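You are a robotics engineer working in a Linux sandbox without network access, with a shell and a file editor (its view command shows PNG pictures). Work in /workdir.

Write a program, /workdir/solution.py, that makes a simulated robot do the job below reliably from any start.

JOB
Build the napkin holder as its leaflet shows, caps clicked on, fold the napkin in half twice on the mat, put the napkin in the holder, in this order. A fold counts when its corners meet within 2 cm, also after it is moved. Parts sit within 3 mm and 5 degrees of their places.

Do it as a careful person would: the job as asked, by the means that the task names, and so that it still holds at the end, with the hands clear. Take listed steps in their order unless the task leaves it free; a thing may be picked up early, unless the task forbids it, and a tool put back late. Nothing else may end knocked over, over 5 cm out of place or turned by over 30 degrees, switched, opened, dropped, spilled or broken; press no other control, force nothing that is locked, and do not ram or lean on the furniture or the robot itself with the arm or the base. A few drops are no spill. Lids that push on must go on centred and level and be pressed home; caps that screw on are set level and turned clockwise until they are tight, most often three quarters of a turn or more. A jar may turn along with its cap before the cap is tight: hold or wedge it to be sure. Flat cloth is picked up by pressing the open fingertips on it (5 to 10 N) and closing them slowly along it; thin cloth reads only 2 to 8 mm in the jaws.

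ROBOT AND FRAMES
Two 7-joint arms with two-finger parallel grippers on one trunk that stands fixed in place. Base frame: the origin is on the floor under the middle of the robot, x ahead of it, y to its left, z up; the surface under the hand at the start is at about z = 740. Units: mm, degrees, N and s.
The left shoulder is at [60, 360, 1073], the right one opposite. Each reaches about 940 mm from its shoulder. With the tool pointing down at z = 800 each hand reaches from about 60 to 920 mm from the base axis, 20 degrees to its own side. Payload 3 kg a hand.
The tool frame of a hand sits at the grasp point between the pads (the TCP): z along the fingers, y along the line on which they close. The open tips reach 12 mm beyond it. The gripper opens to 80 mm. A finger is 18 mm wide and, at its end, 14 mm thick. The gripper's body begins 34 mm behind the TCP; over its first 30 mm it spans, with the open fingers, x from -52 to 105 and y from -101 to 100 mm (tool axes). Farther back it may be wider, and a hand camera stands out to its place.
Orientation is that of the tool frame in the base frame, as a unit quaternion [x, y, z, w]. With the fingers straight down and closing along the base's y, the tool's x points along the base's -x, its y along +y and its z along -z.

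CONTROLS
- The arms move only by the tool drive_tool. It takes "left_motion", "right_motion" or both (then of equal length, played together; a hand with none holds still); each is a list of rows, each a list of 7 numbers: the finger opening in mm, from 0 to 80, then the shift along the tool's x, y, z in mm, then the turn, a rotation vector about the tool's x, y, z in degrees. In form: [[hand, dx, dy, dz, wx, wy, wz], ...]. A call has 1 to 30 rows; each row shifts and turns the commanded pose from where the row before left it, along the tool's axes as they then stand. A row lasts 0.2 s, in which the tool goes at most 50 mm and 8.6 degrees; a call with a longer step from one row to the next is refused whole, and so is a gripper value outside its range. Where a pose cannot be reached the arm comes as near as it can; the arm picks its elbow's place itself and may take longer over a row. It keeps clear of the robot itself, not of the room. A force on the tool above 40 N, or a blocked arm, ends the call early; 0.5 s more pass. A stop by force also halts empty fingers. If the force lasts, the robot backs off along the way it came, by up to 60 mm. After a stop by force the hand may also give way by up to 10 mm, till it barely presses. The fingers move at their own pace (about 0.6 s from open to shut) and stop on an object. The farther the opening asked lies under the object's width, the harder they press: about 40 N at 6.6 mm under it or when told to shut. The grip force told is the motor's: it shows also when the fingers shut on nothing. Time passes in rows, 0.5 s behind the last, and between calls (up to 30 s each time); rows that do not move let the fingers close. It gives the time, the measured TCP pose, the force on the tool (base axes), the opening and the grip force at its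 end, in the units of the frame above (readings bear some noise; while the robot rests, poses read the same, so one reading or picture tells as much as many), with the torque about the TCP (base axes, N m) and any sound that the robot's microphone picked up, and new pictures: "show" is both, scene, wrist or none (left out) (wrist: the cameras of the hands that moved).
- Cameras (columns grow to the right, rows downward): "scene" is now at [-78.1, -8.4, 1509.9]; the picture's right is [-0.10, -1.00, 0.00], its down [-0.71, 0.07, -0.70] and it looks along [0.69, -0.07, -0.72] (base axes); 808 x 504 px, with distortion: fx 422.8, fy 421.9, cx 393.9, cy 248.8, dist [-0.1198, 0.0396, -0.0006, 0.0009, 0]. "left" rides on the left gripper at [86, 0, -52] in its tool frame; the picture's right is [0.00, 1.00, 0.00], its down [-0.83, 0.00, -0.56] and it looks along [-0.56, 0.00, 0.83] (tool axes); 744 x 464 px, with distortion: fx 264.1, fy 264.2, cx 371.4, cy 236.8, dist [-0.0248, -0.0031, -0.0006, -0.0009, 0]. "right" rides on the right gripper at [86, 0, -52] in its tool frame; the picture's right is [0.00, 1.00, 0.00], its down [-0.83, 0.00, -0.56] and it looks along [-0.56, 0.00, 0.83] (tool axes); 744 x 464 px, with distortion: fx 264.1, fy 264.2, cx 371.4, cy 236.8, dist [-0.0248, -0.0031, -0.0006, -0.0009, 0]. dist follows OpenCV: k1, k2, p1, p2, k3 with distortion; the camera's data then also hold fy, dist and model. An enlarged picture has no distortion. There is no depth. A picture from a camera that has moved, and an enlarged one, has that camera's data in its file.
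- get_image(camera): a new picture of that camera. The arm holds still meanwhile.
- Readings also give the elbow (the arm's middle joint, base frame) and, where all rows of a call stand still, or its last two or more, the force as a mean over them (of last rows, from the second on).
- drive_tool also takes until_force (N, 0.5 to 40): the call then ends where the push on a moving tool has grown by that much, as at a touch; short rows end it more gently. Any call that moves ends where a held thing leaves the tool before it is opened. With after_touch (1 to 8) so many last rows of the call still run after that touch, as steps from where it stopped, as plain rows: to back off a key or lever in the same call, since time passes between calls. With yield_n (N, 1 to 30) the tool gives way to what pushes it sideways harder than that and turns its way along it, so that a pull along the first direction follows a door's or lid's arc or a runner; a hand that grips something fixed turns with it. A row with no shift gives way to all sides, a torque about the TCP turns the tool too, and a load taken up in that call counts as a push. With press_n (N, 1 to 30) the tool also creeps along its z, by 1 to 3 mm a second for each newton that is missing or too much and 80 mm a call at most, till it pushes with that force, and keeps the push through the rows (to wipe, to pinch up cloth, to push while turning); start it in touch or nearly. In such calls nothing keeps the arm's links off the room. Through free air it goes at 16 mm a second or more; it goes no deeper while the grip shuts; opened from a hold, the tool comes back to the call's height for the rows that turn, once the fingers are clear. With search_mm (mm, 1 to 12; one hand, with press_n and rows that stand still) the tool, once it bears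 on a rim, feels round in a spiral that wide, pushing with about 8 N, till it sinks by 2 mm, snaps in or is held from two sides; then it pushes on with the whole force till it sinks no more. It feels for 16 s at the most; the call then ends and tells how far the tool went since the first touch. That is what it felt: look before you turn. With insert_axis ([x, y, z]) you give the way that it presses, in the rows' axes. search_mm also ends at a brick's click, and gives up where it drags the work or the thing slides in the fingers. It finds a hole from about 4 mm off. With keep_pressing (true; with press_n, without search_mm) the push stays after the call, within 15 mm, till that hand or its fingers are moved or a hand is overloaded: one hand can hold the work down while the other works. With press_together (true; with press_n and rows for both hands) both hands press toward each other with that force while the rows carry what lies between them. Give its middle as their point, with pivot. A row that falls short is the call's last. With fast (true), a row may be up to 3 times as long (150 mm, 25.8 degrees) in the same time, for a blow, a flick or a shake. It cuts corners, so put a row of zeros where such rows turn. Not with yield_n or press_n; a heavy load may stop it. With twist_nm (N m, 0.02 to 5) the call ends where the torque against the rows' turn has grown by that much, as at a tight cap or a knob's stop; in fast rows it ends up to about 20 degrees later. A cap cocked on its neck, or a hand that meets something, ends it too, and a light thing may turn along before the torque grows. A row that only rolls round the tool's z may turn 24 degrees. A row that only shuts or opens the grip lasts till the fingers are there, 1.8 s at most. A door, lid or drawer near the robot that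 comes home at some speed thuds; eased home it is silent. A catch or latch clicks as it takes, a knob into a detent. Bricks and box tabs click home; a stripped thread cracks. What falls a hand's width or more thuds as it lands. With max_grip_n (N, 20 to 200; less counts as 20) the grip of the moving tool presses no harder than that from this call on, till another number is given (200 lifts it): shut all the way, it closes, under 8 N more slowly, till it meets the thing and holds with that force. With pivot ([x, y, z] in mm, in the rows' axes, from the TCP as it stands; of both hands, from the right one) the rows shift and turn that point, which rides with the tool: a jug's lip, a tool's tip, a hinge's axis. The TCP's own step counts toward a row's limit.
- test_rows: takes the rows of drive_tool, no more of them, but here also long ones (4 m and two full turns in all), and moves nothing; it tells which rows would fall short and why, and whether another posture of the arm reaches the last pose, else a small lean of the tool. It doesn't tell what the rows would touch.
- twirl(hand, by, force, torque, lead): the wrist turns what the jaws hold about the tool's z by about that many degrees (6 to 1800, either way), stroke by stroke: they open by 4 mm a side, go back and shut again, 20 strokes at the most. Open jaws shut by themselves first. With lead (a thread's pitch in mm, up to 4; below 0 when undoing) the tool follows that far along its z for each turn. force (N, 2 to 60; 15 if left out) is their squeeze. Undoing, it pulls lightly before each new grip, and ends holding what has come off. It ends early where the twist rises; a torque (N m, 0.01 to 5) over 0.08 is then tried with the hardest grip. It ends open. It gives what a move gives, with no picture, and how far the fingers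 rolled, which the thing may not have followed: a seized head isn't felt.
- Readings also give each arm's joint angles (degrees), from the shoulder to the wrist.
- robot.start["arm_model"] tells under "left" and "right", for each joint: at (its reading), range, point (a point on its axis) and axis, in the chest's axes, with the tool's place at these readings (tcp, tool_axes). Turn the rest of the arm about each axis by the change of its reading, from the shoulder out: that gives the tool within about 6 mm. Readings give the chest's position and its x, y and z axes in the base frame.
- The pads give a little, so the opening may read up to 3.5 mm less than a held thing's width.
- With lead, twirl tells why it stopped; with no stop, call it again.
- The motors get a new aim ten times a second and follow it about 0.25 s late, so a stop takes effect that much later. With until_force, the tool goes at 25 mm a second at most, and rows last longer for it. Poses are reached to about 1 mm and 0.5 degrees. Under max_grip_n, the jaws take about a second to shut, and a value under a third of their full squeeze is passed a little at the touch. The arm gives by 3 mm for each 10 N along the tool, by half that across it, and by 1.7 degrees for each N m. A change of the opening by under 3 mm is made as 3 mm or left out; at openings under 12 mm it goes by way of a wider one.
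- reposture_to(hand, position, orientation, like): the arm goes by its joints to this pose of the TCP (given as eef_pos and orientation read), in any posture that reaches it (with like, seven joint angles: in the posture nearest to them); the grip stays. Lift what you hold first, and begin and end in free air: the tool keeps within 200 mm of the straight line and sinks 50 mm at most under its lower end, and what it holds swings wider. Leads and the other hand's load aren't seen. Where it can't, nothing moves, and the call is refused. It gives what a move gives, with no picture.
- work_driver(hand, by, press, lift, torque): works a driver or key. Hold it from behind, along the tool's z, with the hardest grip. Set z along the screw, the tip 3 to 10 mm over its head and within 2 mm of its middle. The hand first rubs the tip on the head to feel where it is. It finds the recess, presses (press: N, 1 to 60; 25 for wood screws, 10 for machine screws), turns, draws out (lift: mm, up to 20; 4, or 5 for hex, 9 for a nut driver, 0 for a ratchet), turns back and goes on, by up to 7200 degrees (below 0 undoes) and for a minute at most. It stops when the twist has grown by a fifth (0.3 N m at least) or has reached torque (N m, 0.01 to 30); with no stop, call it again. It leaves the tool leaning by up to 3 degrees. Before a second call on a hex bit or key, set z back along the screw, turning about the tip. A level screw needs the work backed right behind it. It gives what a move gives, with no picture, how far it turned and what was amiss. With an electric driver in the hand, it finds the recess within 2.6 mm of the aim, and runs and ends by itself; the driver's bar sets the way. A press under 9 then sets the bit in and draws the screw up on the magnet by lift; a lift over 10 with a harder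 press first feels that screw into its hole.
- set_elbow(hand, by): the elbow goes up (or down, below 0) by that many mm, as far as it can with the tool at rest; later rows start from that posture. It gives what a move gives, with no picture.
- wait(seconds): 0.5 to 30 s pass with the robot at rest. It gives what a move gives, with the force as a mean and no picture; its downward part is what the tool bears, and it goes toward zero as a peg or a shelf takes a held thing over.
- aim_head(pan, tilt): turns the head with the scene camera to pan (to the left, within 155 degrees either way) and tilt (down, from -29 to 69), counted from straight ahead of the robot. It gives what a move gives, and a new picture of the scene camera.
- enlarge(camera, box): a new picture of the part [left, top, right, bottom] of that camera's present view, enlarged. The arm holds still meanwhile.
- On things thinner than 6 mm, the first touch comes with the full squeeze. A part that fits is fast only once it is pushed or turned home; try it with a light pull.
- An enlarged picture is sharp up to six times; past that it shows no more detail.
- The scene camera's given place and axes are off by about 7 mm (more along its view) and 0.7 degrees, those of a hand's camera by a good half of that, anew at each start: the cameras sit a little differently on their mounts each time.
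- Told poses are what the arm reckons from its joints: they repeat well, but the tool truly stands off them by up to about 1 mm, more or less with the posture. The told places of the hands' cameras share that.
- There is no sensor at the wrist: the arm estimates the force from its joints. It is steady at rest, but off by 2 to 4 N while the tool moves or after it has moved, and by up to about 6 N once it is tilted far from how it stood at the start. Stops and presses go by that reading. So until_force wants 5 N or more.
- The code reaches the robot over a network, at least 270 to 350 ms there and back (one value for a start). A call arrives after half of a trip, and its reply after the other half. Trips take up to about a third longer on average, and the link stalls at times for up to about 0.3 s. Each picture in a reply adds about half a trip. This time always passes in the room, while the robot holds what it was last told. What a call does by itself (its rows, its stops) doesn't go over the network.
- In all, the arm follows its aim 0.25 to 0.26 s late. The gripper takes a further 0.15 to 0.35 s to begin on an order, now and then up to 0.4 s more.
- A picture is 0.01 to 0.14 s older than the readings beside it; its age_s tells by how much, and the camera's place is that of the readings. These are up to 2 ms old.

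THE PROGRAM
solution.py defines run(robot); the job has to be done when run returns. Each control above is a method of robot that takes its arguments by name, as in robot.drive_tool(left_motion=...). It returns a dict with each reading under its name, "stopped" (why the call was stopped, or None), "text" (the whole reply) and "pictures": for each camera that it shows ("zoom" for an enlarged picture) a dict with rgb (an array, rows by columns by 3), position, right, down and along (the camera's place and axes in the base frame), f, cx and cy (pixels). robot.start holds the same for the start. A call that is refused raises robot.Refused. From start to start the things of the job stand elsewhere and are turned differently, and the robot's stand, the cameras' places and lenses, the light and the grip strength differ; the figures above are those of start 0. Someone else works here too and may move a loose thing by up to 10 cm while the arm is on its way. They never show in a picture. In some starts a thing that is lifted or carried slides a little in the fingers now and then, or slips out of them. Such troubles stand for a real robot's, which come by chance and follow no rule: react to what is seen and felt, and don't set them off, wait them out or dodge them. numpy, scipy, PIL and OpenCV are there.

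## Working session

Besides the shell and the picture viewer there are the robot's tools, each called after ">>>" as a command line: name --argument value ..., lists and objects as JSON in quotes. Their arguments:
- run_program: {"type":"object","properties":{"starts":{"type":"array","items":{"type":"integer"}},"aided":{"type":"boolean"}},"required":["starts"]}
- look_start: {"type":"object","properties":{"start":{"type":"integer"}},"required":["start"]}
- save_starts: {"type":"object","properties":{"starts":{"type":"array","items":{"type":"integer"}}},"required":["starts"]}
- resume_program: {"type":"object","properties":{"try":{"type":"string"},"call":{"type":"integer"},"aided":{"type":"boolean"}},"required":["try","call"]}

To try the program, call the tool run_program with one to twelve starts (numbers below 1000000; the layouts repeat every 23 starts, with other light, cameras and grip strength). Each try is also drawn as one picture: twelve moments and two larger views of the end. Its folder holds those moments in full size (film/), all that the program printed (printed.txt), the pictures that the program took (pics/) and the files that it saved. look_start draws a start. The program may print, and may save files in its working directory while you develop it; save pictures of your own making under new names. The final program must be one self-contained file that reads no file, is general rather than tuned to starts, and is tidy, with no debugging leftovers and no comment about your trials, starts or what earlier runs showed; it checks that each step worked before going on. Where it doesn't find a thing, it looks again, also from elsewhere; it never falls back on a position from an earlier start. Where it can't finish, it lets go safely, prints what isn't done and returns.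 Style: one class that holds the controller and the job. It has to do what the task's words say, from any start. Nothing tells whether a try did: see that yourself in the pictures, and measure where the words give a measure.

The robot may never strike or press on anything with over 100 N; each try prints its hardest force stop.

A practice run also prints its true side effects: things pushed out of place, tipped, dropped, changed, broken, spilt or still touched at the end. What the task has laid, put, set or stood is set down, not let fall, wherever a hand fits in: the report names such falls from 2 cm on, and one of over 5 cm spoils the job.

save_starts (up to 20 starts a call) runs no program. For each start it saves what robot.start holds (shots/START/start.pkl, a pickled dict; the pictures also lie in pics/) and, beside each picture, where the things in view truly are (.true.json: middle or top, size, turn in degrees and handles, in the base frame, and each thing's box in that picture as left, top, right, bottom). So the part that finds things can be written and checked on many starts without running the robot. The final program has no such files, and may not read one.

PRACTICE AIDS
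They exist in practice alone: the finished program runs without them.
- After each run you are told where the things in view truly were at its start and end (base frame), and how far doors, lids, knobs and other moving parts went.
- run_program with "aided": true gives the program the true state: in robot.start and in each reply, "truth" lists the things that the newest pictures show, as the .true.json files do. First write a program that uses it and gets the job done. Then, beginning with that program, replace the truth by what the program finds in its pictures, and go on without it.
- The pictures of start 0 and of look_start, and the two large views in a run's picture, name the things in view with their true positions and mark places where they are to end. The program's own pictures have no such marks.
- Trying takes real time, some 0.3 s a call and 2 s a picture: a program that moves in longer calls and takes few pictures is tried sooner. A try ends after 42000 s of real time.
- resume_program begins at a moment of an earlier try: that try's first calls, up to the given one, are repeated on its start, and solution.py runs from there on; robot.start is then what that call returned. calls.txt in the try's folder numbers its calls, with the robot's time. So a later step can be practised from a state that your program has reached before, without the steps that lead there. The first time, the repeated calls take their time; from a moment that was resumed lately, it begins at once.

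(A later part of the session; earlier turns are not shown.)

```bash
cd /workdir; mkdir -p tools v; cat > tools/sheet.py <<'E'
import pickle, numpy as np, cv2, sys
from PIL import Image
def load(s): return pickle.load(open(f'shots/{s}/start.pkl','rb'))
for g in range(0,24,6):
    ims=[]
    for s in range(g,g+6):
        im=load(s)['pictures']['scene']['rgb'].copy()
        cv2.putText(im,str(s),(10,30),0,1,(255,0,0),2)
        ims.append(im)
    Image.fromarray(np.vstack([np.hstack(ims[i:i+2]) for i in (0,2,4)])).save(f'v/sheet{g}.png')
E
python3 tools/sheet.py; python3 - <<'E'
import json,pickle
for s in range(26):
    d=pickle.load(open(f'/workdir/shots/{s}/start.pkl','rb'))
    th={}
    for c in ('scene','left','right'):
        for t in json.load(open(f'/workdir/shots/{s}/pics/000_{c}.true.json'))['things']:
            th[(t['name'],tuple(t.get('centre',t.get('top'))))]=t
    print('==',s,d['left_eef_pos'],d['right_eef_pos'],d['head pan, tilt'],d['chest position'])
    for k,t in th.items():
        if t['name']=='napkin': print('  napkin',t['corners'],t['top_z'],t['lies_open'])
        elif t['name']=='snow cap': print('  cap',t['centre'],end='')
        else: print('  ',t['name'],k[1],t['size'],t['yaw'])
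E
```

```text
== 0 [589.6, 131.5, 1009.6] [408.9, -321.2, 1046.2] [-5.6, 45.9] [0.1, 0.1, 1073.1]
   holder (559.0, -224.0, 768.0) [246.0, 246.0, 56.0] -90.0
   snowflake panel (542.0, -397.0, 764.0) [206.0, 6.0, 39.0] -5.0
   lettered panel (539.0, -433.0, 764.0) [206.0, 6.0, 39.0] -5.0
   snowflake panel (536.0, -469.0, 764.0) [206.0, 6.0, 39.0] -5.0
   lettered panel (533.0, -505.0, 764.0) [206.0, 6.0, 39.0] -5.0
  cap [799.0, -342.0, 750.0]  cap [808.0, -161.0, 750.0]  cap [744.0, -293.0, 750.0]  cap [723.0, -125.0, 750.0]  napkin [[540.0, 328.0, 741.0], [576.0, -4.0, 741.0], [910.0, 40.0, 741.0], [874.0, 356.0, 741.0]] 751.0 0.98
   mat (710.0, 110.0, 740.0) [410.0, 410.0] 90.0
   holder (559.0, -224.0, 748.0) [206.0, 206.0] 90.0
   panel rest (538.0, -451.0, 748.0) [136.0, 160.0, 16.0] -95.0
== 1 [541.4, 289.6, 1010.9] [639.4, -203.2, 1063.5] [8.1, 46.8] [-0.0, 0.1, 1072.9]
   holder (623.0, 6.0, 768.0) [246.0, 246.0, 56.0] -85.0
   snowflake panel (591.0, -191.0, 764.0) [206.0, 6.0, 39.0] -7.0
   lettered panel (587.0, -227.0, 764.0) [206.0, 6.0, 39.0] -7.0
   snowflake panel (582.0, -263.0, 764.0) [206.0, 6.0, 39.0] -7.0
   lettered panel (578.0, -298.0, 764.0) [206.0, 6.0, 39.0] -7.0
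  cap [791.0, -140.0, 750.0]  cap [801.0, 12.0, 750.0]  cap [788.0, -35.0, 750.0]  cap [792.0, -245.0, 750.0]  napkin [[490.0, 489.0, 741.0], [566.0, 165.0, 741.0], [892.0, 248.0, 741.0], [818.0, 559.0, 741.0]] 751.0 0.98
   mat (710.0, 360.0, 740.0) [410.0, 410.0] 90.0
   holder (623.0, 6.0, 748.0) [206.0, 206.0] 95.0
   panel rest (585.0, -245.0, 748.0) [136.0, 160.0, 16.0] -97.0
   long snowflake arm (585.0, -372.0, 746.0) [118.0, 36.0, 12.0] -3.0
   long snowflake arm (735.0, -372.0, 746.0) [118.0, 36.0, 12.0] 3.0
   long snowflake arm (585.0, -438.0, 746.0) [118.0, 36.0, 12.0] 1.0
== 2 [478.0, 79.4, 1055.7] [486.6, -331.3, 1068.1] [-7.1, 46.2] [0.1, 0.1, 1073.2]
   holder (652.0, -169.0, 768.0) [246.0, 246.0, 56.0] -93.0
   snowflake panel (558.0, -382.0, 764.0) [206.0, 6.0, 39.0] 32.0
   lettered panel (577.0, -412.0, 764.0) [206.0, 6.0, 39.0] 32.0
   snowflake panel (596.0, -442.0, 764.0) [206.0, 6.0, 39.0] 32.0
   lettered panel (616.0, -473.0, 764.0) [206.0, 6.0, 39.0] 32.0
  cap [818.0, -60.0, 750.0]  cap [816.0, -185.0, 750.0]  cap [755.0, -360.0, 750.0]  cap [797.0, -477.0, 750.0]  napkin [[529.0, 369.0, 741.0], [525.0, 36.0, 741.0], [861.0, 38.0, 741.0], [864.0, 357.0, 741.0]] 751.0 0.98
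   mat (710.0, 160.0, 740.0) [410.0, 410.0] 90.0
   holder (652.0, -169.0, 748.0) [206.0, 206.0] 87.0
   panel rest (587.0, -427.0, 748.0) [136.0, 160.0, 16.0] -58.0
   long snowflake arm (585.0, -572.0, 746.0) [118.0, 36.0, 12.0] -3.0
== 3 [638.9, 274.8, 1054.1] [392.5, -616.7, 980.7] [9.1, 45.9] [0.0, -0.1, 1073.0]
   holder (586.0, 24.0, 768.0) [246.0, 246.0, 56.0] -92.0
   snowflake panel (652.0, -188.0, 764.0) [206.0, 6.0, 39.0] -30.0
   lettered panel (634.0, -219.0, 764.0) [206.0, 6.0, 39.0] -30.0
   snowflake panel (616.0, -251.0, 764.0) [206.0, 6.0, 39.0] -30.0
   lettered panel (598.0, -282.0, 764.0) [206.0, 6.0, 39.0] -30.0
  cap [816.0, 124.0, 750.0]  cap [769.0, 57.0, 750.0]  cap [773.0, -55.0, 750.0]  cap [790.0, -114.0, 750.0]  napkin [[525.0, 508.0, 741.0], [560.0, 177.0, 741.0], [894.0, 219.0, 741.0], [860.0, 536.0, 741.0]] 751.0 0.98
   mat (710.0, 360.0, 740.0) [410.0, 410.0] 90.0
   holder (586.0, 24.0, 748.0) [206.0, 206.0] 88.0
   long snowflake arm (585.0, -570.0, 746.0) [118.0, 36.0, 12.0] 3.0
   long snowflake arm (585.0, -504.0, 746.0) [118.0, 36.0, 12.0] -2.0
   long snowflake arm (585.0, -438.0, 746.0) [118.0, 36.0, 12.0] 1.0
   long snowflake arm (585.0, -372.0, 746.0) [118.0, 36.0, 12.0] -3.0
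== 4 [508.4, 177.6, 1015.8] [579.0, -317.4, 1008.8] [6.9, 48.5] [0.1, 0.0, 1073.0]
   holder (528.0, -69.0, 768.0) [246.0, 246.0, 56.0] -97.0
   snowflake panel (598.0, -237.0, 764.0) [206.0, 6.0, 39.0] -1.0
   lettered panel (597.0, -273.0, 764.0) [206.0, 6.0, 39.0] -1.0
   snowflake panel (597.0, -309.0, 764.0) [206.0, 6.0, 39.0] -1.0
   lettered panel (596.0, -345.0, 764.0) [206.0, 6.0, 39.0] -1.0
  cap [792.0, 12.0, 750.0]  cap [771.0, -329.0, 750.0]  cap [730.0, 7.0, 750.0]  cap [717.0, -163.0, 750.0]  napkin [[557.0, 412.0, 741.0], [582.0, 80.0, 741.0], [917.0, 112.0, 741.0], [892.0, 430.0, 741.0]] 751.0 0.97
   mat (710.0, 260.0, 740.0) [410.0, 410.0] 90.0
   holder (528.0, -69.0, 748.0) [206.0, 206.0] 83.0
   panel rest (597.0, -291.0, 748.0) [136.0, 160.0, 16.0] -91.0
   long snowflake arm (585.0, -472.0, 746.0) [118.0, 36.0, 12.0] -3.0
   long snowflake arm (585.0, -538.0, 746.0) [118.0, 36.0, 12.0] 1.0
   long snowflake arm (735.0, -472.0, 746.0) [118.0, 36.0, 12.0] 3.0
== 5 [653.8, 192.2, 1018.7] [553.3, -259.3, 1000.3] [2.4, 45.4] [-0.1, 0.0, 1072.9]
   holder (647.0, -97.0, 768.0) [246.0, 246.0, 56.0] -84.0
   snowflake panel (649.0, -290.0, 764.0) [206.0, 6.0, 39.0] -9.0
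   lettered panel (643.0, -326.0, 764.0) [206.0, 6.0, 39.0] -9.0
   snowflake panel (638.0, -361.0, 764.0) [206.0, 6.0, 39.0] -9.0
   lettered panel (632.0, -397.0, 764.0) [206.0, 6.0, 39.0] -9.0
  cap [814.0, -24.0, 750.0]  cap [816.0, 42.0, 750.0]  cap [813.0, -125.0, 750.0]  cap [798.0, -356.0, 750.0]  napkin [[472.0, 123.0, 741.0], [808.0, 105.0, 741.0], [831.0, 424.0, 741.0], [496.0, 456.0, 741.0]] 751.0 0.98
   mat (710.0, 260.0, 740.0) [410.0, 410.0] 90.0
   holder (647.0, -97.0, 748.0) [206.0, 206.0] 96.0
   panel rest (640.0, -344.0, 748.0) [136.0, 160.0, 16.0] -99.0
   long snowflake arm (585.0, -472.0, 746.0) [118.0, 36.0, 12.0] -3.0
   long snowflake arm (585.0, -538.0, 746.0) [118.0, 36.0, 12.0] 1.0
   long snowflake arm (735.0, -472.0, 746.0) [118.0, 36.0, 12.0] 3.0
== 6 [536.0, 249.4, 1009.7] [601.0, -236.3, 1015.0] [3.1, 45.0] [-0.1, 0.1, 1073.0]
   holder (620.0, -95.0, 768.0) [246.0, 246.0, 56.0] -79.0
   snowflake panel (640.0, -294.0, 764.0) [206.0, 6.0, 39.0] 8.0
   lettered panel (645.0, -330.0, 764.0) [206.0, 6.0, 39.0] 8.0
   snowflake panel (650.0, -365.0, 764.0) [206.0, 6.0, 39.0] 8.0
   lettered panel (654.0, -401.0, 764.0) [206.0, 6.0, 39.0] 8.0
  cap [802.0, 19.0, 750.0]  cap [805.0, -55.0, 750.0]  cap [803.0, -266.0, 750.0]  cap [802.0, -130.0, 750.0]  napkin [[501.0, 430.0, 741.0], [603.0, 113.0, 741.0], [921.0, 222.0, 741.0], [823.0, 525.0, 741.0]] 751.0 0.98
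   mat (710.0, 260.0, 740.0) [410.0, 410.0] 90.0
   holder (620.0, -95.0, 748.0) [206.0, 206.0] 101.0
   panel rest (647.0, -348.0, 748.0) [136.0, 160.0, 16.0] -82.0
   long snowflake arm (585.0, -472.0, 746.0) [118.0, 36.0, 12.0] -3.0
   long snowflake arm (735.0, -472.0, 746.0) [118.0, 36.0, 12.0] 3.0
   napkin holder leaflet (944.0, -134.0, 873.0) [420.0, 193.0, 265.0] -89.0
== 7 [606.5, 294.0, 1058.3] [568.4, -195.0, 1071.0] [2.8, 46.2] [0.1, 0.1, 1072.9]
   holder (559.0, -68.0, 768.0) [246.0, 246.0, 56.0] -177.0
   snowflake panel (578.0, -290.0, 764.0) [206.0, 6.0, 39.0] -8.0
   lettered panel (573.0, -326.0, 764.0) [206.0, 6.0, 39.0] -8.0
   snowflake panel (568.0, -362.0, 764.0) [206.0, 6.0, 39.0] -8.0
   lettered panel (563.0, -397.0, 764.0) [206.0, 6.0, 39.0] -8.0
  cap [795.0, -30.0, 750.0]  cap [732.0, -6.0, 750.0]  cap [762.0, 37.0, 750.0]  cap [811.0, 38.0, 750.0]  napkin [[485.0, 430.0, 741.0], [561.0, 105.0, 741.0], [887.0, 188.0, 741.0], [814.0, 498.0, 741.0]] 751.0 0.98
   mat (710.0, 260.0, 740.0) [410.0, 410.0] 90.0
   holder (559.0, -68.0, 748.0) [206.0, 206.0] 3.0
   panel rest (571.0, -344.0, 748.0) [136.0, 160.0, 16.0] -98.0
   long snowflake arm (585.0, -472.0, 746.0) [118.0, 36.0, 12.0] -3.0
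   napkin holder leaflet (944.0, -165.0, 873.0) [420.0, 193.0, 265.0] -90.0
== 8 [405.6, 60.2, 1055.3] [416.1, -316.4, 1042.1] [-10.0, 47.2] [-0.1, -0.1, 1073.0]
   holder (596.0, -195.0, 768.0) [246.0, 246.0, 56.0] -90.0
   snowflake panel (600.0, -393.0, 764.0) [206.0, 6.0, 39.0] -19.0
   lettered panel (588.0, -427.0, 764.0) [206.0, 6.0, 39.0] -19.0
   snowflake panel (576.0, -461.0, 764.0) [206.0, 6.0, 39.0] -19.0
   lettered panel (564.0, -495.0, 764.0) [206.0, 6.0, 39.0] -19.0
  cap [749.0, -299.0, 750.0]  cap [773.0, -105.0, 750.0]  cap [774.0, -236.0, 750.0]  cap [799.0, -289.0, 750.0]  napkin [[557.0, 326.0, 741.0], [581.0, -7.0, 741.0], [916.0, 24.0, 741.0], [893.0, 342.0, 741.0]] 751.0 0.98
   mat (710.0, 160.0, 740.0) [410.0, 410.0] 90.0
   holder (596.0, -195.0, 748.0) [206.0, 206.0] 90.0
   panel rest (582.0, -444.0, 748.0) [136.0, 160.0, 16.0] -109.0
   long snowflake arm (585.0, -572.0, 746.0) [118.0, 36.0, 12.0] -3.0
== 9 [596.0, 243.8, 1060.9] [569.3, -322.4, 992.9] [2.4, 46.4] [-0.0, -0.2, 1073.2]
   holder (611.0, -67.0, 768.0) [246.0, 246.0, 56.0] -87.0
   snowflake panel (548.0, -256.0, 764.0) [206.0, 6.0, 39.0] -15.0
   lettered panel (539.0, -291.0, 764.0) [206.0, 6.0, 39.0] -15.0
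   snowflake panel (529.0, -326.0, 764.0) [206.0, 6.0, 39.0] -15.0
   lettered panel (520.0, -361.0, 764.0) [206.0, 6.0, 39.0] -15.0
  cap [804.0, -18.0, 750.0]  cap [751.0, -238.0, 750.0]  cap [758.0, -348.0, 750.0]  cap [810.0, -212.0, 750.0]  napkin [[558.0, 131.0, 741.0], [894.0, 123.0, 741.0], [907.0, 442.0, 741.0], [572.0, 464.0, 741.0]] 751.0 0.97
   mat (710.0, 260.0, 740.0) [410.0, 410.0] 90.0
   holder (611.0, -67.0, 748.0) [206.0, 206.0] 93.0
   panel rest (534.0, -309.0, 748.0) [136.0, 160.0, 16.0] -105.0
   long snowflake arm (585.0, -472.0, 746.0) [118.0, 36.0, 12.0] -3.0
   long snowflake arm (585.0, -538.0, 746.0) [118.0, 36.0, 12.0] 1.0
   long snowflake arm (735.0, -472.0, 746.0) [118.0, 36.0, 12.0] 3.0
== 10 [542.4, 267.7, 1040.7] [606.8, -254.9, 1055.3] [3.7, 46.3] [-0.1, 0.1, 1073.2]
   holder (558.0, -74.0, 768.0) [246.0, 246.0, 56.0] -87.0
   snowflake panel (550.0, -252.0, 764.0) [206.0, 6.0, 39.0] 3.0
   lettered panel (552.0, -288.0, 764.0) [206.0, 6.0, 39.0] 3.0
   snowflake panel (554.0, -324.0, 764.0) [206.0, 6.0, 39.0] 3.0
   lettered panel (556.0, -360.0, 764.0) [206.0, 6.0, 39.0] 3.0
  cap [742.0, 35.0, 750.0]  cap [716.0, -7.0, 750.0]  cap [741.0, -176.0, 750.0]  cap [799.0, -136.0, 750.0]  napkin [[553.0, 465.0, 741.0], [582.0, 132.0, 741.0], [917.0, 169.0, 741.0], [888.0, 487.0, 741.0]] 751.0 0.98
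   mat (710.0, 260.0, 740.0) [410.0, 410.0] 90.0
   holder (558.0, -74.0, 748.0) [206.0, 206.0] 93.0
   panel rest (553.0, -306.0, 748.0) [136.0, 160.0, 16.0] -87.0
   long snowflake arm (585.0, -472.0, 746.0) [118.0, 36.0, 12.0] -3.0
   long snowflake arm (735.0, -472.0, 746.0) [118.0, 36.0, 12.0] 3.0
   napkin holder leaflet (944.0, -165.0, 873.0) [420.0, 193.0, 265.0] -90.0
== 11 [582.2, 199.7, 1041.6] [534.3, -312.3, 999.6] [2.8, 46.6] [-0.1, 0.1, 1073.0]
   holder (589.0, -80.0, 768.0) [246.0, 246.0, 56.0] -74.0
   snowflake panel (560.0, -292.0, 764.0) [206.0, 6.0, 39.0] 9.0
   lettered panel (565.0, -327.0, 764.0) [206.0, 6.0, 39.0] 9.0
   snowflake panel (570.0, -363.0, 764.0) [206.0, 6.0, 39.0] 9.0
   lettered panel (576.0, -399.0, 764.0) [206.0, 6.0, 39.0] 9.0
  cap [816.0, -70.0, 750.0]  cap [781.0, -256.0, 750.0]  cap [786.0, -186.0, 750.0]  cap [726.0, -364.0, 750.0]  napkin [[541.0, 466.0, 741.0], [563.0, 135.0, 741.0], [898.0, 163.0, 741.0], [877.0, 480.0, 741.0]] 751.0 0.98
   mat (710.0, 260.0, 740.0) [410.0, 410.0] 90.0
   holder (589.0, -80.0, 748.0) [206.0, 206.0] 106.0
   panel rest (568.0, -345.0, 748.0) [136.0, 160.0, 16.0] -81.0
   long snowflake arm (585.0, -472.0, 746.0) [118.0, 36.0, 12.0] -3.0
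   long snowflake arm (585.0, -538.0, 746.0) [118.0, 36.0, 12.0] 1.0
   long snowflake arm (735.0, -472.0, 746.0) [118.0, 36.0, 12.0] 3.0
== 12 [483.3, 46.1, 1019.2] [515.5, -424.2, 992.4] [-11.8, 45.4] [0.1, 0.1, 1073.0]
   holder (615.0, -285.0, 768.0) [246.0, 246.0, 56.0] 86.0
   snowflake panel (530.0, -481.0, 764.0) [206.0, 6.0, 39.0] -18.0
   lettered panel (519.0, -516.0, 764.0) [206.0, 6.0, 39.0] -18.0
   snowflake panel (509.0, -550.0, 764.0) [206.0, 6.0, 39.0] -18.0
   lettered panel (498.0, -584.0, 764.0) [206.0, 6.0, 39.0] -18.0
  cap [782.0, -181.0, 750.0]  cap [780.0, -228.0, 750.0]  cap [799.0, -310.0, 750.0]  cap [798.0, -431.0, 750.0]  napkin [[564.0, 245.0, 741.0], [601.0, -86.0, 741.0], [935.0, -42.0, 741.0], [899.0, 275.0, 741.0]] 751.0 0.98
   mat (710.0, 60.0, 740.0) [410.0, 410.0] 90.0
   holder (615.0, -285.0, 748.0) [206.0, 206.0] -94.0
   panel rest (514.0, -533.0, 748.0) [136.0, 160.0, 16.0] -108.0
   long snowflake arm (585.0, -672.0, 746.0) [118.0, 36.0, 12.0] -3.0
   long snowflake arm (585.0, -738.0, 746.0) [118.0, 36.0, 12.0] 1.0
   long snowflake arm (735.0, -672.0, 746.0) [118.0, 36.0, 12.0] 3.0
== 13 [475.9, 220.4, 1004.6] [438.5, -747.3, 983.3] [2.3, 45.8] [0.1, 0.0, 1073.1]
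   holder (584.0, -102.0, 768.0) [246.0, 246.0, 56.0] 94.0
   snowflake panel (618.0, -285.0, 764.0) [206.0, 6.0, 39.0] -1.0
   lettered panel (617.0, -321.0, 764.0) [206.0, 6.0, 39.0] -1.0
   snowflake panel (617.0, -357.0, 764.0) [206.0, 6.0, 39.0] -1.0
   lettered panel (616.0, -393.0, 764.0) [206.0, 6.0, 39.0] -1.0
  cap [786.0, -246.0, 750.0]  cap [756.0, -46.0, 750.0]  cap [773.0, -318.0, 750.0]  cap [794.0, -92.0, 750.0]  napkin [[548.0, 453.0, 741.0], [605.0, 124.0, 741.0], [935.0, 188.0, 741.0], [880.0, 503.0, 741.0]] 751.0 0.98
   mat (710.0, 260.0, 740.0) [410.0, 410.0] 90.0
   holder (584.0, -102.0, 748.0) [206.0, 206.0] -86.0
   long snowflake arm (585.0, -670.0, 746.0) [118.0, 36.0, 12.0] 3.0
   long snowflake arm (585.0, -604.0, 746.0) [118.0, 36.0, 12.0] -2.0
   long snowflake arm (585.0, -538.0, 746.0) [118.0, 36.0, 12.0] 1.0
   long snowflake arm (735.0, -670.0, 746.0) [118.0, 36.0, 12.0] -1.0
== 14 [597.3, 162.9, 988.4] [573.8, -306.0, 1070.4] [3.5, 47.1] [0.0, 0.2, 1073.0]
   holder (559.0, -82.0, 768.0) [246.0, 246.0, 56.0] -89.0
   snowflake panel (642.0, -272.0, 764.0) [206.0, 6.0, 39.0] -12.0
   lettered panel (635.0, -307.0, 764.0) [206.0, 6.0, 39.0] -12.0
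   snowflake panel (627.0, -343.0, 764.0) [206.0, 6.0, 39.0] -12.0
   lettered panel (620.0, -378.0, 764.0) [206.0, 6.0, 39.0] -12.0
  cap [728.0, -23.0, 750.0]  cap [792.0, -44.0, 750.0]  cap [817.0, -157.0, 750.0]  cap [785.0, -285.0, 750.0]  napkin [[564.0, 449.0, 741.0], [633.0, 123.0, 741.0], [961.0, 199.0, 741.0], [894.0, 511.0, 741.0]] 751.0 0.98
   mat (710.0, 260.0, 740.0) [410.0, 410.0] 90.0
   holder (559.0, -82.0, 748.0) [206.0, 206.0] 91.0
   panel rest (631.0, -325.0, 748.0) [136.0, 160.0, 16.0] -102.0
   long snowflake arm (585.0, -472.0, 746.0) [118.0, 36.0, 12.0] -3.0
   long snowflake arm (585.0, -538.0, 746.0) [118.0, 36.0, 12.0] 1.0
   long snowflake arm (735.0, -472.0, 746.0) [118.0, 36.0, 12.0] 3.0
== 15 [499.0, 323.2, 1017.7] [666.0, -185.5, 992.7] [14.3, 46.9] [-0.1, 0.1, 1073.0]
   holder (563.0, 23.0, 768.0) [246.0, 246.0, 56.0] -88.0
   snowflake panel (621.0, -145.0, 764.0) [206.0, 6.0, 39.0] 1.0
   lettered panel (622.0, -181.0, 764.0) [206.0, 6.0, 39.0] 1.0
   snowflake panel (622.0, -217.0, 764.0) [206.0, 6.0, 39.0] 1.0
   lettered panel (623.0, -253.0, 764.0) [206.0, 6.0, 39.0] 1.0
  cap [749.0, 15.0, 750.0]  cap [811.0, 28.0, 750.0]  cap [764.0, -142.0, 750.0]  cap [761.0, -87.0, 750.0]  napkin [[451.0, 476.0, 741.0], [582.0, 170.0, 741.0], [889.0, 308.0, 741.0], [762.0, 601.0, 741.0]] 751.0 0.98
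   mat (710.0, 360.0, 740.0) [410.0, 410.0] 90.0
   holder (563.0, 23.0, 748.0) [206.0, 206.0] 92.0
   panel rest (622.0, -199.0, 748.0) [136.0, 160.0, 16.0] -89.0
   long snowflake arm (585.0, -372.0, 746.0) [118.0, 36.0, 12.0] -3.0
   long snowflake arm (735.0, -372.0, 746.0) [118.0, 36.0, 12.0] 3.0
   napkin holder leaflet (945.0, -57.0, 873.0) [420.0, 193.0, 265.0] -89.0
== 16 [476.4, 193.0, 1046.0] [522.3, -226.9, 1068.9] [2.9, 48.0] [0.1, 0.0, 1073.0]
   holder (540.0, -82.0, 768.0) [246.0, 246.0, 56.0] 171.0
   snowflake panel (627.0, -296.0, 764.0) [206.0, 6.0, 39.0] 10.0
   lettered panel (633.0, -332.0, 764.0) [206.0, 6.0, 39.0] 10.0
   snowflake panel (639.0, -367.0, 764.0) [206.0, 6.0, 39.0] 10.0
   lettered panel (646.0, -403.0, 764.0) [206.0, 6.0, 39.0] 10.0
  cap [714.0, -80.0, 750.0]  cap [758.0, -163.0, 750.0]  cap [793.0, -223.0, 750.0]  cap [794.0, -320.0, 750.0]  napkin [[571.0, 468.0, 741.0], [585.0, 135.0, 741.0], [921.0, 155.0, 741.0], [907.0, 473.0, 741.0]] 751.0 0.97
   mat (710.0, 260.0, 740.0) [410.0, 410.0] 90.0
   holder (540.0, -82.0, 748.0) [206.0, 206.0] -9.0
   panel rest (636.0, -349.0, 748.0) [136.0, 160.0, 16.0] -80.0
   long snowflake arm (585.0, -472.0, 746.0) [118.0, 36.0, 12.0] -3.0
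== 17 [643.8, 180.6, 997.5] [517.6, -313.1, 998.6] [1.4, 47.4] [-0.2, -0.0, 1073.0]
   holder (563.0, -137.0, 768.0) [246.0, 246.0, 56.0] -103.0
   snowflake panel (566.0, -339.0, 764.0) [206.0, 6.0, 39.0] 1.0
   lettered panel (566.0, -375.0, 764.0) [206.0, 6.0, 39.0] 1.0
   snowflake panel (567.0, -411.0, 764.0) [206.0, 6.0, 39.0] 1.0
   lettered panel (568.0, -447.0, 764.0) [206.0, 6.0, 39.0] 1.0
  cap [796.0, -26.0, 750.0]  cap [748.0, -106.0, 750.0]  cap [752.0, -238.0, 750.0]  cap [717.0, -315.0, 750.0]  napkin [[525.0, 403.0, 741.0], [572.0, 73.0, 741.0], [905.0, 128.0, 741.0], [858.0, 444.0, 741.0]] 751.0 0.98
   mat (710.0, 210.0, 740.0) [410.0, 410.0] 90.0
   holder (563.0, -137.0, 748.0) [206.0, 206.0] 77.0
   panel rest (567.0, -393.0, 748.0) [136.0, 160.0, 16.0] -89.0
   long snowflake arm (585.0, -522.0, 746.0) [118.0, 36.0, 12.0] -3.0
   long snowflake arm (585.0, -588.0, 746.0) [118.0, 36.0, 12.0] 1.0
   long snowflake arm (735.0, -522.0, 746.0) [118.0, 36.0, 12.0] 3.0
== 18 [600.7, 258.2, 1005.9] [487.3, -278.0, 1071.5] [1.8, 45.1] [0.0, -0.1, 1073.0]
   holder (610.0, -100.0, 768.0) [246.0, 246.0, 56.0] -88.0
   snowflake panel (564.0, -292.0, 764.0) [206.0, 6.0, 39.0] 3.0
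   lettered panel (566.0, -328.0, 764.0) [206.0, 6.0, 39.0] 3.0
   snowflake panel (568.0, -364.0, 764.0) [206.0, 6.0, 39.0] 3.0
   lettered panel (569.0, -400.0, 764.0) [206.0, 6.0, 39.0] 3.0
  cap [768.0, -100.0, 750.0]  cap [806.0, -149.0, 750.0]  cap [722.0, -350.0, 750.0]  cap [786.0, -252.0, 750.0]  napkin [[493.0, 135.0, 741.0], [828.0, 101.0, 741.0], [865.0, 418.0, 741.0], [533.0, 466.0, 741.0]] 751.0 0.98
   mat (710.0, 260.0, 740.0) [410.0, 410.0] 90.0
   holder (610.0, -100.0, 748.0) [206.0, 206.0] 92.0
   panel rest (567.0, -346.0, 748.0) [136.0, 160.0, 16.0] -87.0
   long snowflake arm (585.0, -472.0, 746.0) [118.0, 36.0, 12.0] -3.0
   long snowflake arm (585.0, -538.0, 746.0) [118.0, 36.0, 12.0] 1.0
== 19 [573.1, 216.8, 991.6] [622.1, -280.0, 1069.3] [7.3, 46.7] [-0.1, -0.1, 1073.0]
   holder (596.0, -92.0, 768.0) [246.0, 246.0, 56.0] -87.0
   snowflake panel (583.0, -257.0, 764.0) [206.0, 6.0, 39.0] 0.0
   lettered panel (583.0, -293.0, 764.0) [206.0, 6.0, 39.0] 0.0
   snowflake panel (583.0, -329.0, 764.0) [206.0, 6.0, 39.0] 0.0
   lettered panel (583.0, -365.0, 764.0) [206.0, 6.0, 39.0] 0.0
  cap [809.0, 44.0, 750.0]  cap [781.0, -103.0, 750.0]  cap [737.0, -302.0, 750.0]  cap [791.0, -217.0, 750.0]  napkin [[492.0, 444.0, 741.0], [542.0, 114.0, 741.0], [873.0, 171.0, 741.0], [825.0, 486.0, 741.0]] 751.0 0.98
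   mat (710.0, 260.0, 740.0) [410.0, 410.0] 90.0
   holder (596.0, -92.0, 748.0) [206.0, 206.0] 93.0
   panel rest (583.0, -311.0, 748.0) [136.0, 160.0, 16.0] -90.0
   long snowflake arm (585.0, -472.0, 746.0) [118.0, 36.0, 12.0] -3.0
   long snowflake arm (735.0, -472.0, 746.0) [118.0, 36.0, 12.0] 3.0
   long snowflake arm (585.0, -538.0, 746.0) [118.0, 36.0, 12.0] 1.0
== 20 [507.3, 276.6, 1066.1] [589.2, -145.8, 1084.0] [5.2, 46.3] [-0.0, 0.1, 1073.1]
   holder (583.0, -13.0, 768.0) [246.0, 246.0, 56.0] -89.0
   snowflake panel (632.0, -189.0, 764.0) [206.0, 6.0, 39.0] -1.0
   lettered panel (632.0, -225.0, 764.0) [206.0, 6.0, 39.0] -1.0
   snowflake panel (631.0, -261.0, 764.0) [206.0, 6.0, 39.0] -1.0
   lettered panel (631.0, -297.0, 764.0) [206.0, 6.0, 39.0] -1.0
  cap [798.0, -160.0, 750.0]  cap [748.0, 88.0, 750.0]  cap [804.0, -2.0, 750.0]  cap [756.0, -130.0, 750.0]  napkin [[532.0, 490.0, 741.0], [624.0, 170.0, 741.0], [946.0, 269.0, 741.0], [857.0, 575.0, 741.0]] 751.0 0.98
   mat (710.0, 360.0, 740.0) [410.0, 410.0] 90.0
   holder (583.0, -13.0, 748.0) [206.0, 206.0] 91.0
   panel rest (632.0, -243.0, 748.0) [136.0, 160.0, 16.0] -91.0
   long snowflake arm (585.0, -372.0, 746.0) [118.0, 36.0, 12.0] -3.0
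   long snowflake arm (735.0, -372.0, 746.0) [118.0, 36.0, 12.0] 3.0
   napkin holder leaflet (944.0, -65.0, 873.0) [420.0, 193.0, 265.0] -90.0
== 21 [495.2, 194.9, 995.6] [533.8, -315.2, 1027.3] [7.9, 47.5] [-0.2, 0.3, 1073.0]
   holder (543.0, -66.0, 768.0) [246.0, 246.0, 56.0] 1.0
   snowflake panel (558.0, -259.0, 764.0) [206.0, 6.0, 39.0] 3.0
   lettered panel (560.0, -295.0, 764.0) [206.0, 6.0, 39.0] 3.0
   snowflake panel (561.0, -331.0, 764.0) [206.0, 6.0, 39.0] 3.0
   lettered panel (563.0, -367.0, 764.0) [206.0, 6.0, 39.0] 3.0
  cap [708.0, -292.0, 750.0]  cap [763.0, -139.0, 750.0]  cap [693.0, -234.0, 750.0]  cap [739.0, -215.0, 750.0]  napkin [[490.0, 208.0, 741.0], [820.0, 140.0, 741.0], [889.0, 451.0, 741.0], [564.0, 533.0, 741.0]] 751.0 0.98
   mat (710.0, 260.0, 740.0) [410.0, 410.0] 90.0
   holder (543.0, -66.0, 748.0) [206.0, 206.0] -179.0
   panel rest (560.0, -313.0, 748.0) [136.0, 160.0, 16.0] -87.0
   long snowflake arm (585.0, -472.0, 746.0) [118.0, 36.0, 12.0] -3.0
   long snowflake arm (585.0, -538.0, 746.0) [118.0, 36.0, 12.0] 1.0
   long snowflake arm (735.0, -472.0, 746.0) [118.0, 36.0, 12.0] 3.0
== 22 [489.1, 285.7, 987.4] [552.6, -176.6, 1021.0] [8.2, 46.6] [-0.2, -0.0, 1073.1]
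   holder (552.0, 15.0, 768.0) [246.0, 246.0, 56.0] -90.0
   snowflake panel (624.0, -185.0, 764.0) [206.0, 6.0, 39.0] 7.0
   lettered panel (628.0, -221.0, 764.0) [206.0, 6.0, 39.0] 7.0
   snowflake panel (633.0, -256.0, 764.0) [206.0, 6.0, 39.0] 7.0
   lettered panel (637.0, -292.0, 764.0) [206.0, 6.0, 39.0] 7.0
  cap [754.0, 8.0, 750.0]  cap [736.0, -58.0, 750.0]  cap [788.0, -140.0, 750.0]  cap [807.0, -231.0, 750.0]  napkin [[491.0, 471.0, 741.0], [652.0, 180.0, 741.0], [943.0, 346.0, 741.0], [791.0, 624.0, 741.0]] 752.0 0.98
   mat (710.0, 360.0, 740.0) [410.0, 410.0] 90.0
   holder (552.0, 15.0, 748.0) [206.0, 206.0] 90.0
   panel rest (630.0, -238.0, 748.0) [136.0, 160.0, 16.0] -83.0
   long snowflake arm (585.0, -372.0, 746.0) [118.0, 36.0, 12.0] -3.0
   long snowflake arm (585.0, -438.0, 746.0) [118.0, 36.0, 12.0] 1.0
   long snowflake arm (735.0, -372.0, 746.0) [118.0, 36.0, 12.0] 3.0
== 23 [597.5, 144.9, 980.0] [518.0, -309.4, 1019.1] [-10.3, 47.4] [-0.0, -0.0, 1072.9]
   holder (559.0, -224.0, 768.0) [246.0, 246.0, 56.0] -90.0
   snowflake panel (542.0, -397.0, 764.0) [206.0, 6.0, 39.0] -5.0
   lettered panel (539.0, -433.0, 764.0) [206.0, 6.0, 39.0] -5.0
   snowflake panel (536.0, -469.0, 764.0) [206.0, 6.0, 39.0] -5.0
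   lettered panel (533.0, -505.0, 764.0) [206.0, 6.0, 39.0] -5.0
  cap [799.0, -343.0, 750.0]  cap [808.0, -161.0, 750.0]  cap [744.0, -294.0, 750.0]  cap [723.0, -126.0, 750.0]  napkin [[540.0, 328.0, 741.0], [576.0, -4.0, 741.0], [910.0, 40.0, 741.0], [874.0, 356.0, 741.0]] 751.0 0.98
   mat (710.0, 110.0, 740.0) [410.0, 410.0] 90.0
   holder (559.0, -224.0, 748.0) [206.0, 206.0] 90.0
   panel rest (537.0, -451.0, 748.0) [136.0, 160.0, 16.0] -95.0
   long snowflake arm (585.0, -622.0, 746.0) [118.0, 36.0, 12.0] -3.0
== 24 [506.6, 205.5, 997.8] [525.5, -136.8, 1016.7] [9.2, 46.2] [0.1, 0.1, 1073.0]
   holder (623.0, 6.0, 768.0) [246.0, 246.0, 56.0] -85.0
   snowflake panel (591.0, -191.0, 764.0) [206.0, 6.0, 39.0] -7.0
   lettered panel (587.0, -227.0, 764.0) [206.0, 6.0, 39.0] -7.0
   snowflake panel (582.0, -263.0, 764.0) [206.0, 6.0, 39.0] -7.0
   lettered panel (578.0, -298.0, 764.0) [206.0, 6.0, 39.0] -7.0
  cap [791.0, -140.0, 750.0]  cap [801.0, 12.0, 750.0]  cap [788.0, -35.0, 750.0]  cap [792.0, -245.0, 750.0]  napkin [[490.0, 489.0, 741.0], [566.0, 165.0, 741.0], [892.0, 248.0, 741.0], [818.0, 559.0, 741.0]] 751.0 0.98
   mat (710.0, 360.0, 740.0) [410.0, 410.0] 90.0
   holder (623.0, 6.0, 748.0) [206.0, 206.0] 95.0
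   panel rest (585.0, -245.0, 748.0) [136.0, 160.0, 16.0] -97.0
   long snowflake arm (585.0, -372.0, 746.0) [118.0, 36.0, 12.0] -3.0
   long snowflake arm (585.0, -438.0, 746.0) [118.0, 36.0, 12.0] 1.0
   long snowflake arm (735.0, -372.0, 746.0) [118.0, 36.0, 12.0] 3.0
== 25 [601.3, 165.1, 1001.9] [492.1, -422.3, 1013.4] [-5.2, 44.9] [0.0, 0.0, 1073.0]
   holder (652.0, -169.0, 768.0) [246.0, 246.0, 56.0] -93.0
   snowflake panel (558.0, -382.0, 764.0) [206.0, 6.0, 39.0] 32.0
   lettered panel (577.0, -412.0, 764.0) [206.0, 6.0, 39.0] 32.0
   snowflake panel (596.0, -442.0, 764.0) [206.0, 6.0, 39.0] 32.0
   lettered panel (616.0, -473.0, 764.0) [206.0, 6.0, 39.0] 32.0
  cap [818.0, -60.0, 750.0]  cap [816.0, -185.0, 750.0]  cap [755.0, -360.0, 750.0]  cap [797.0, -477.0, 750.0]  napkin [[529.0, 369.0, 741.0], [525.0, 36.0, 741.0], [861.0, 38.0, 741.0], [864.0, 357.0, 741.0]] 751.0 0.98
   mat (710.0, 160.0, 740.0) [410.0, 410.0] 90.0
   holder (652.0, -169.0, 748.0) [206.0, 206.0] 87.0
   panel rest (587.0, -427.0, 748.0) [136.0, 160.0, 16.0] -58.0
   long snowflake arm (585.0, -572.0, 746.0) [118.0, 36.0, 12.0] -3.0
   long snowflake arm (585.0, -638.0, 746.0) [118.0, 36.0, 12.0] 1.0
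   long snowflake arm (735.0, -572.0, 746.0) [118.0, 36.0, 12.0] 3.0
```

View /workdir/v/sheet0.png

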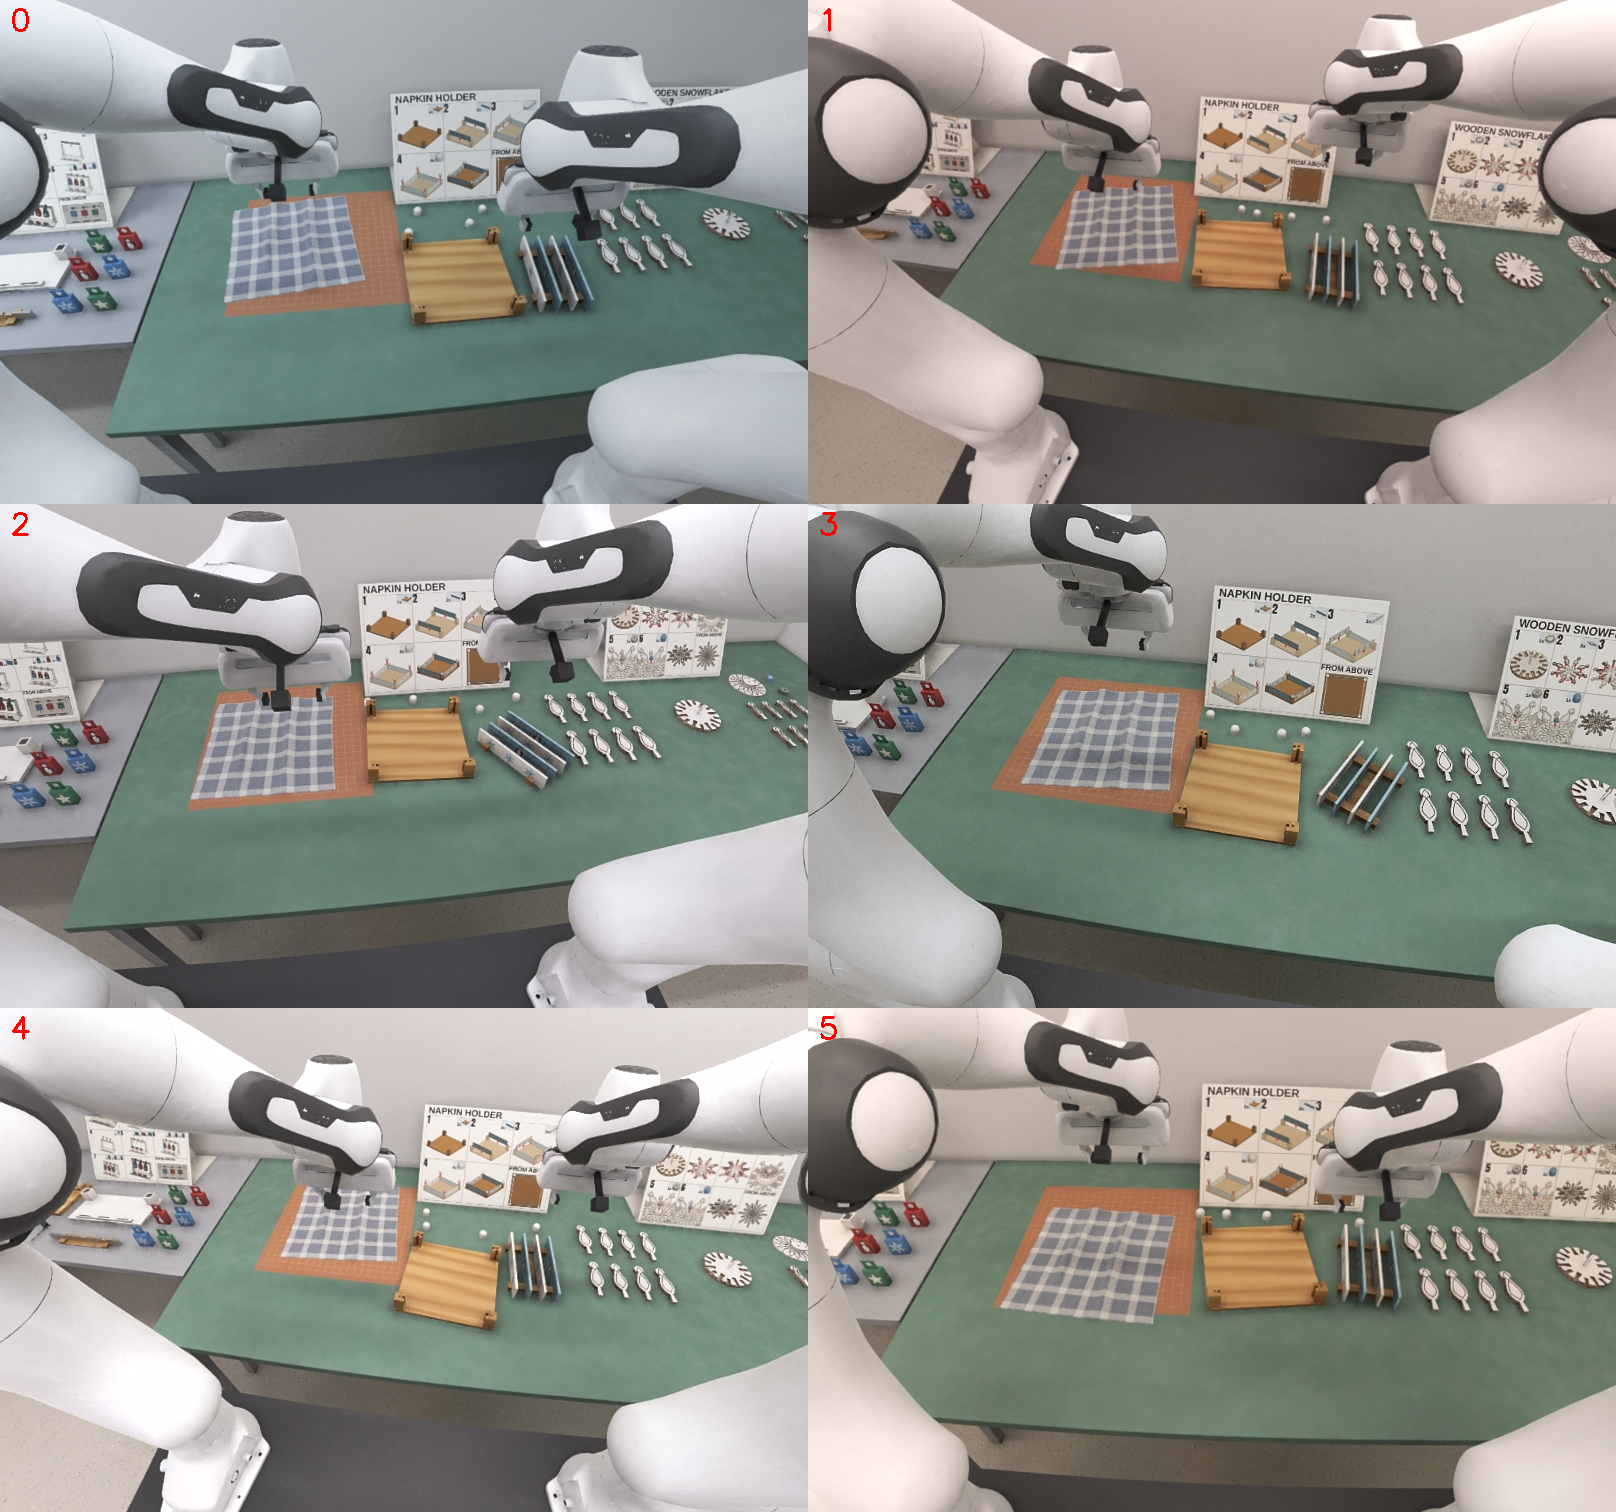

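View /workdir/v/sheet12.png

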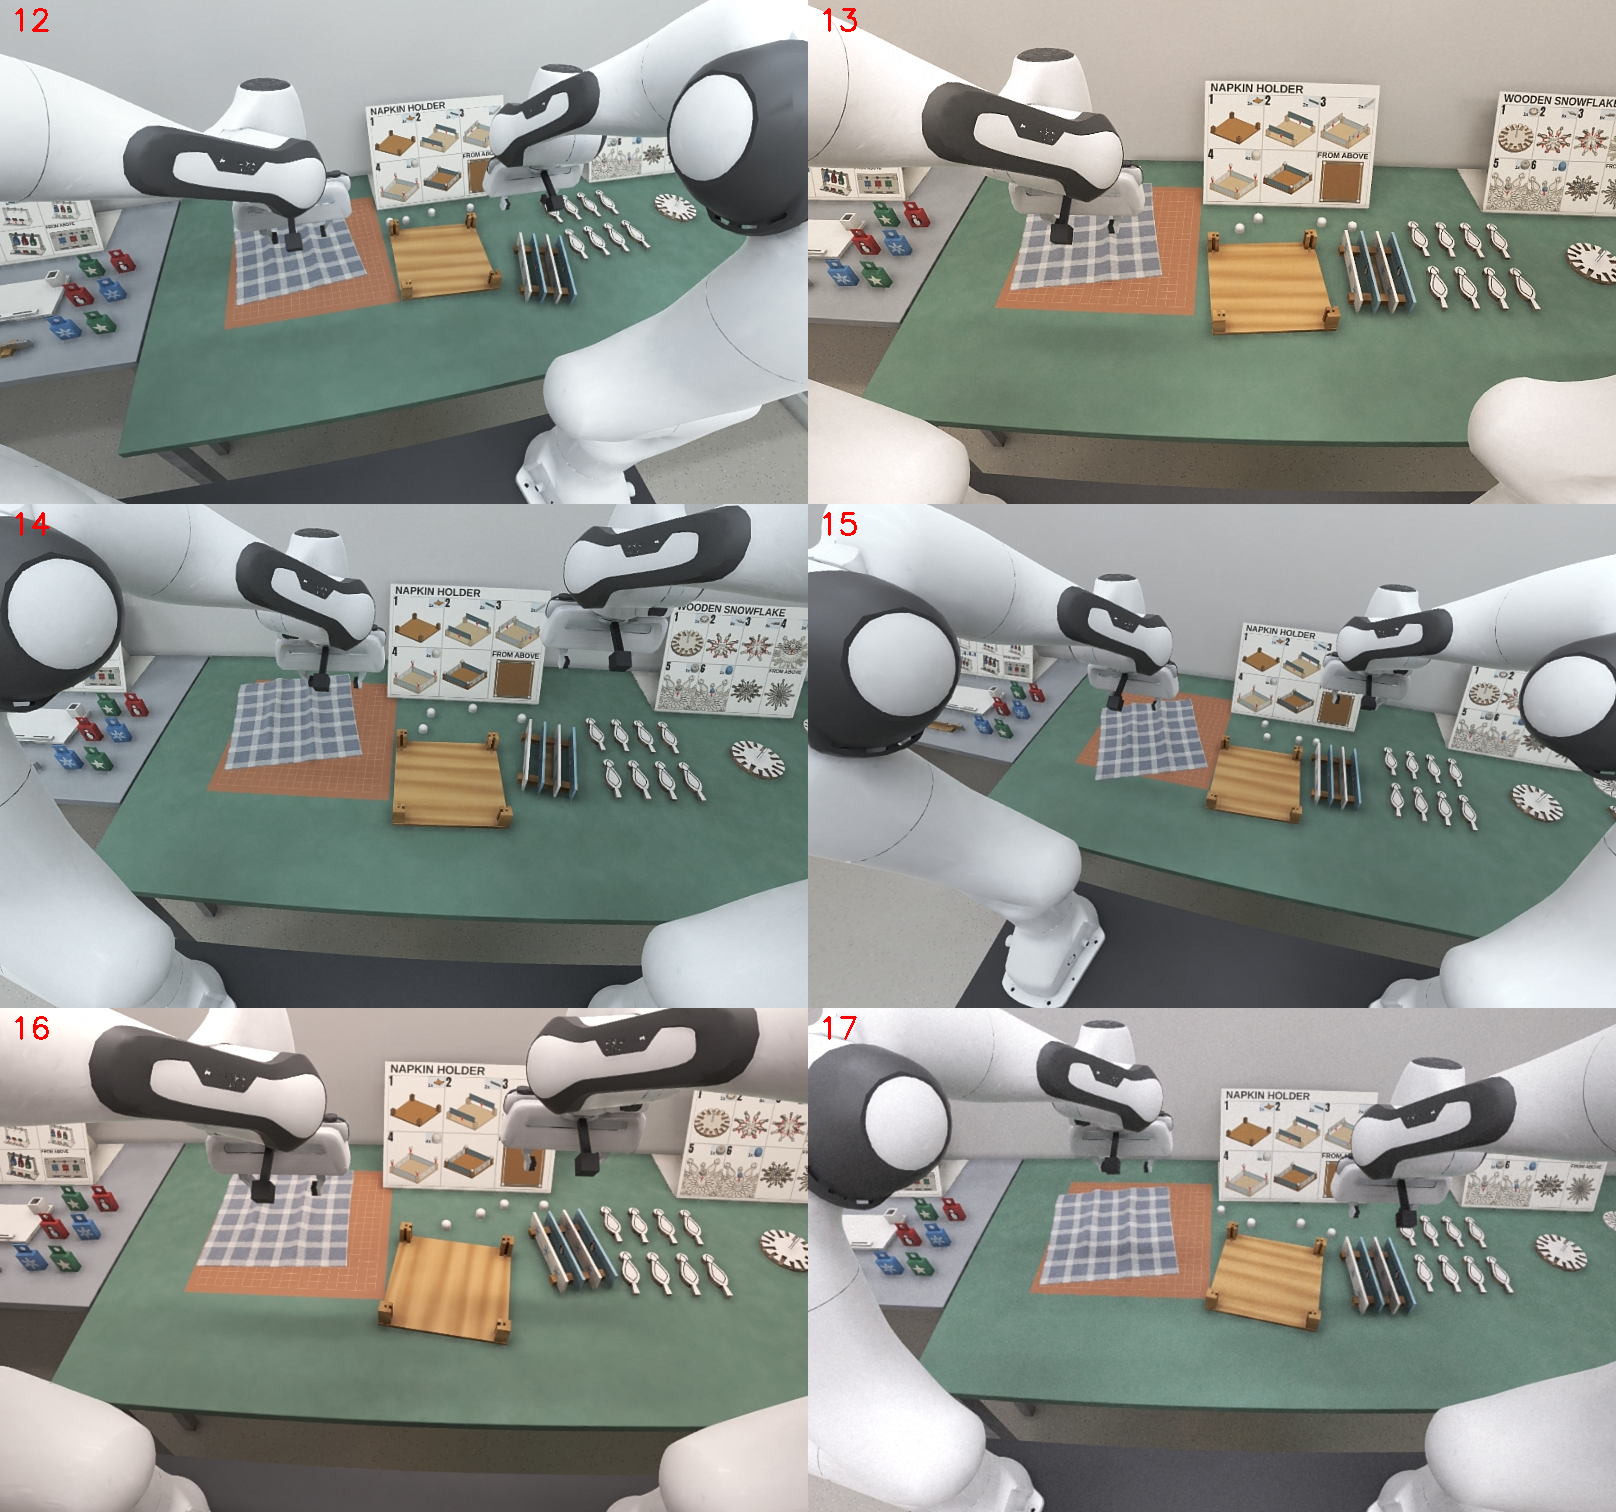

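```bash
cd /workdir; cat > solution.py <<'E'
import numpy as np
from PIL import Image
def run(robot):
    print(robot.start.keys())
    for n,box in enumerate([[400,80,590,225],[400,100,500,170],[470,100,580,175],[395,155,495,215],[470,155,580,220],[360,220,500,345],[500,230,610,335],[390,200,510,260]]):
        r=robot.enlarge(camera='scene',box=box)
        print(r['text'])
        p=r['pictures']['zoom']
        print({k:(v if k!='rgb' else v.shape) for k,v in p.items()})
E
```

```text
(no output)
```

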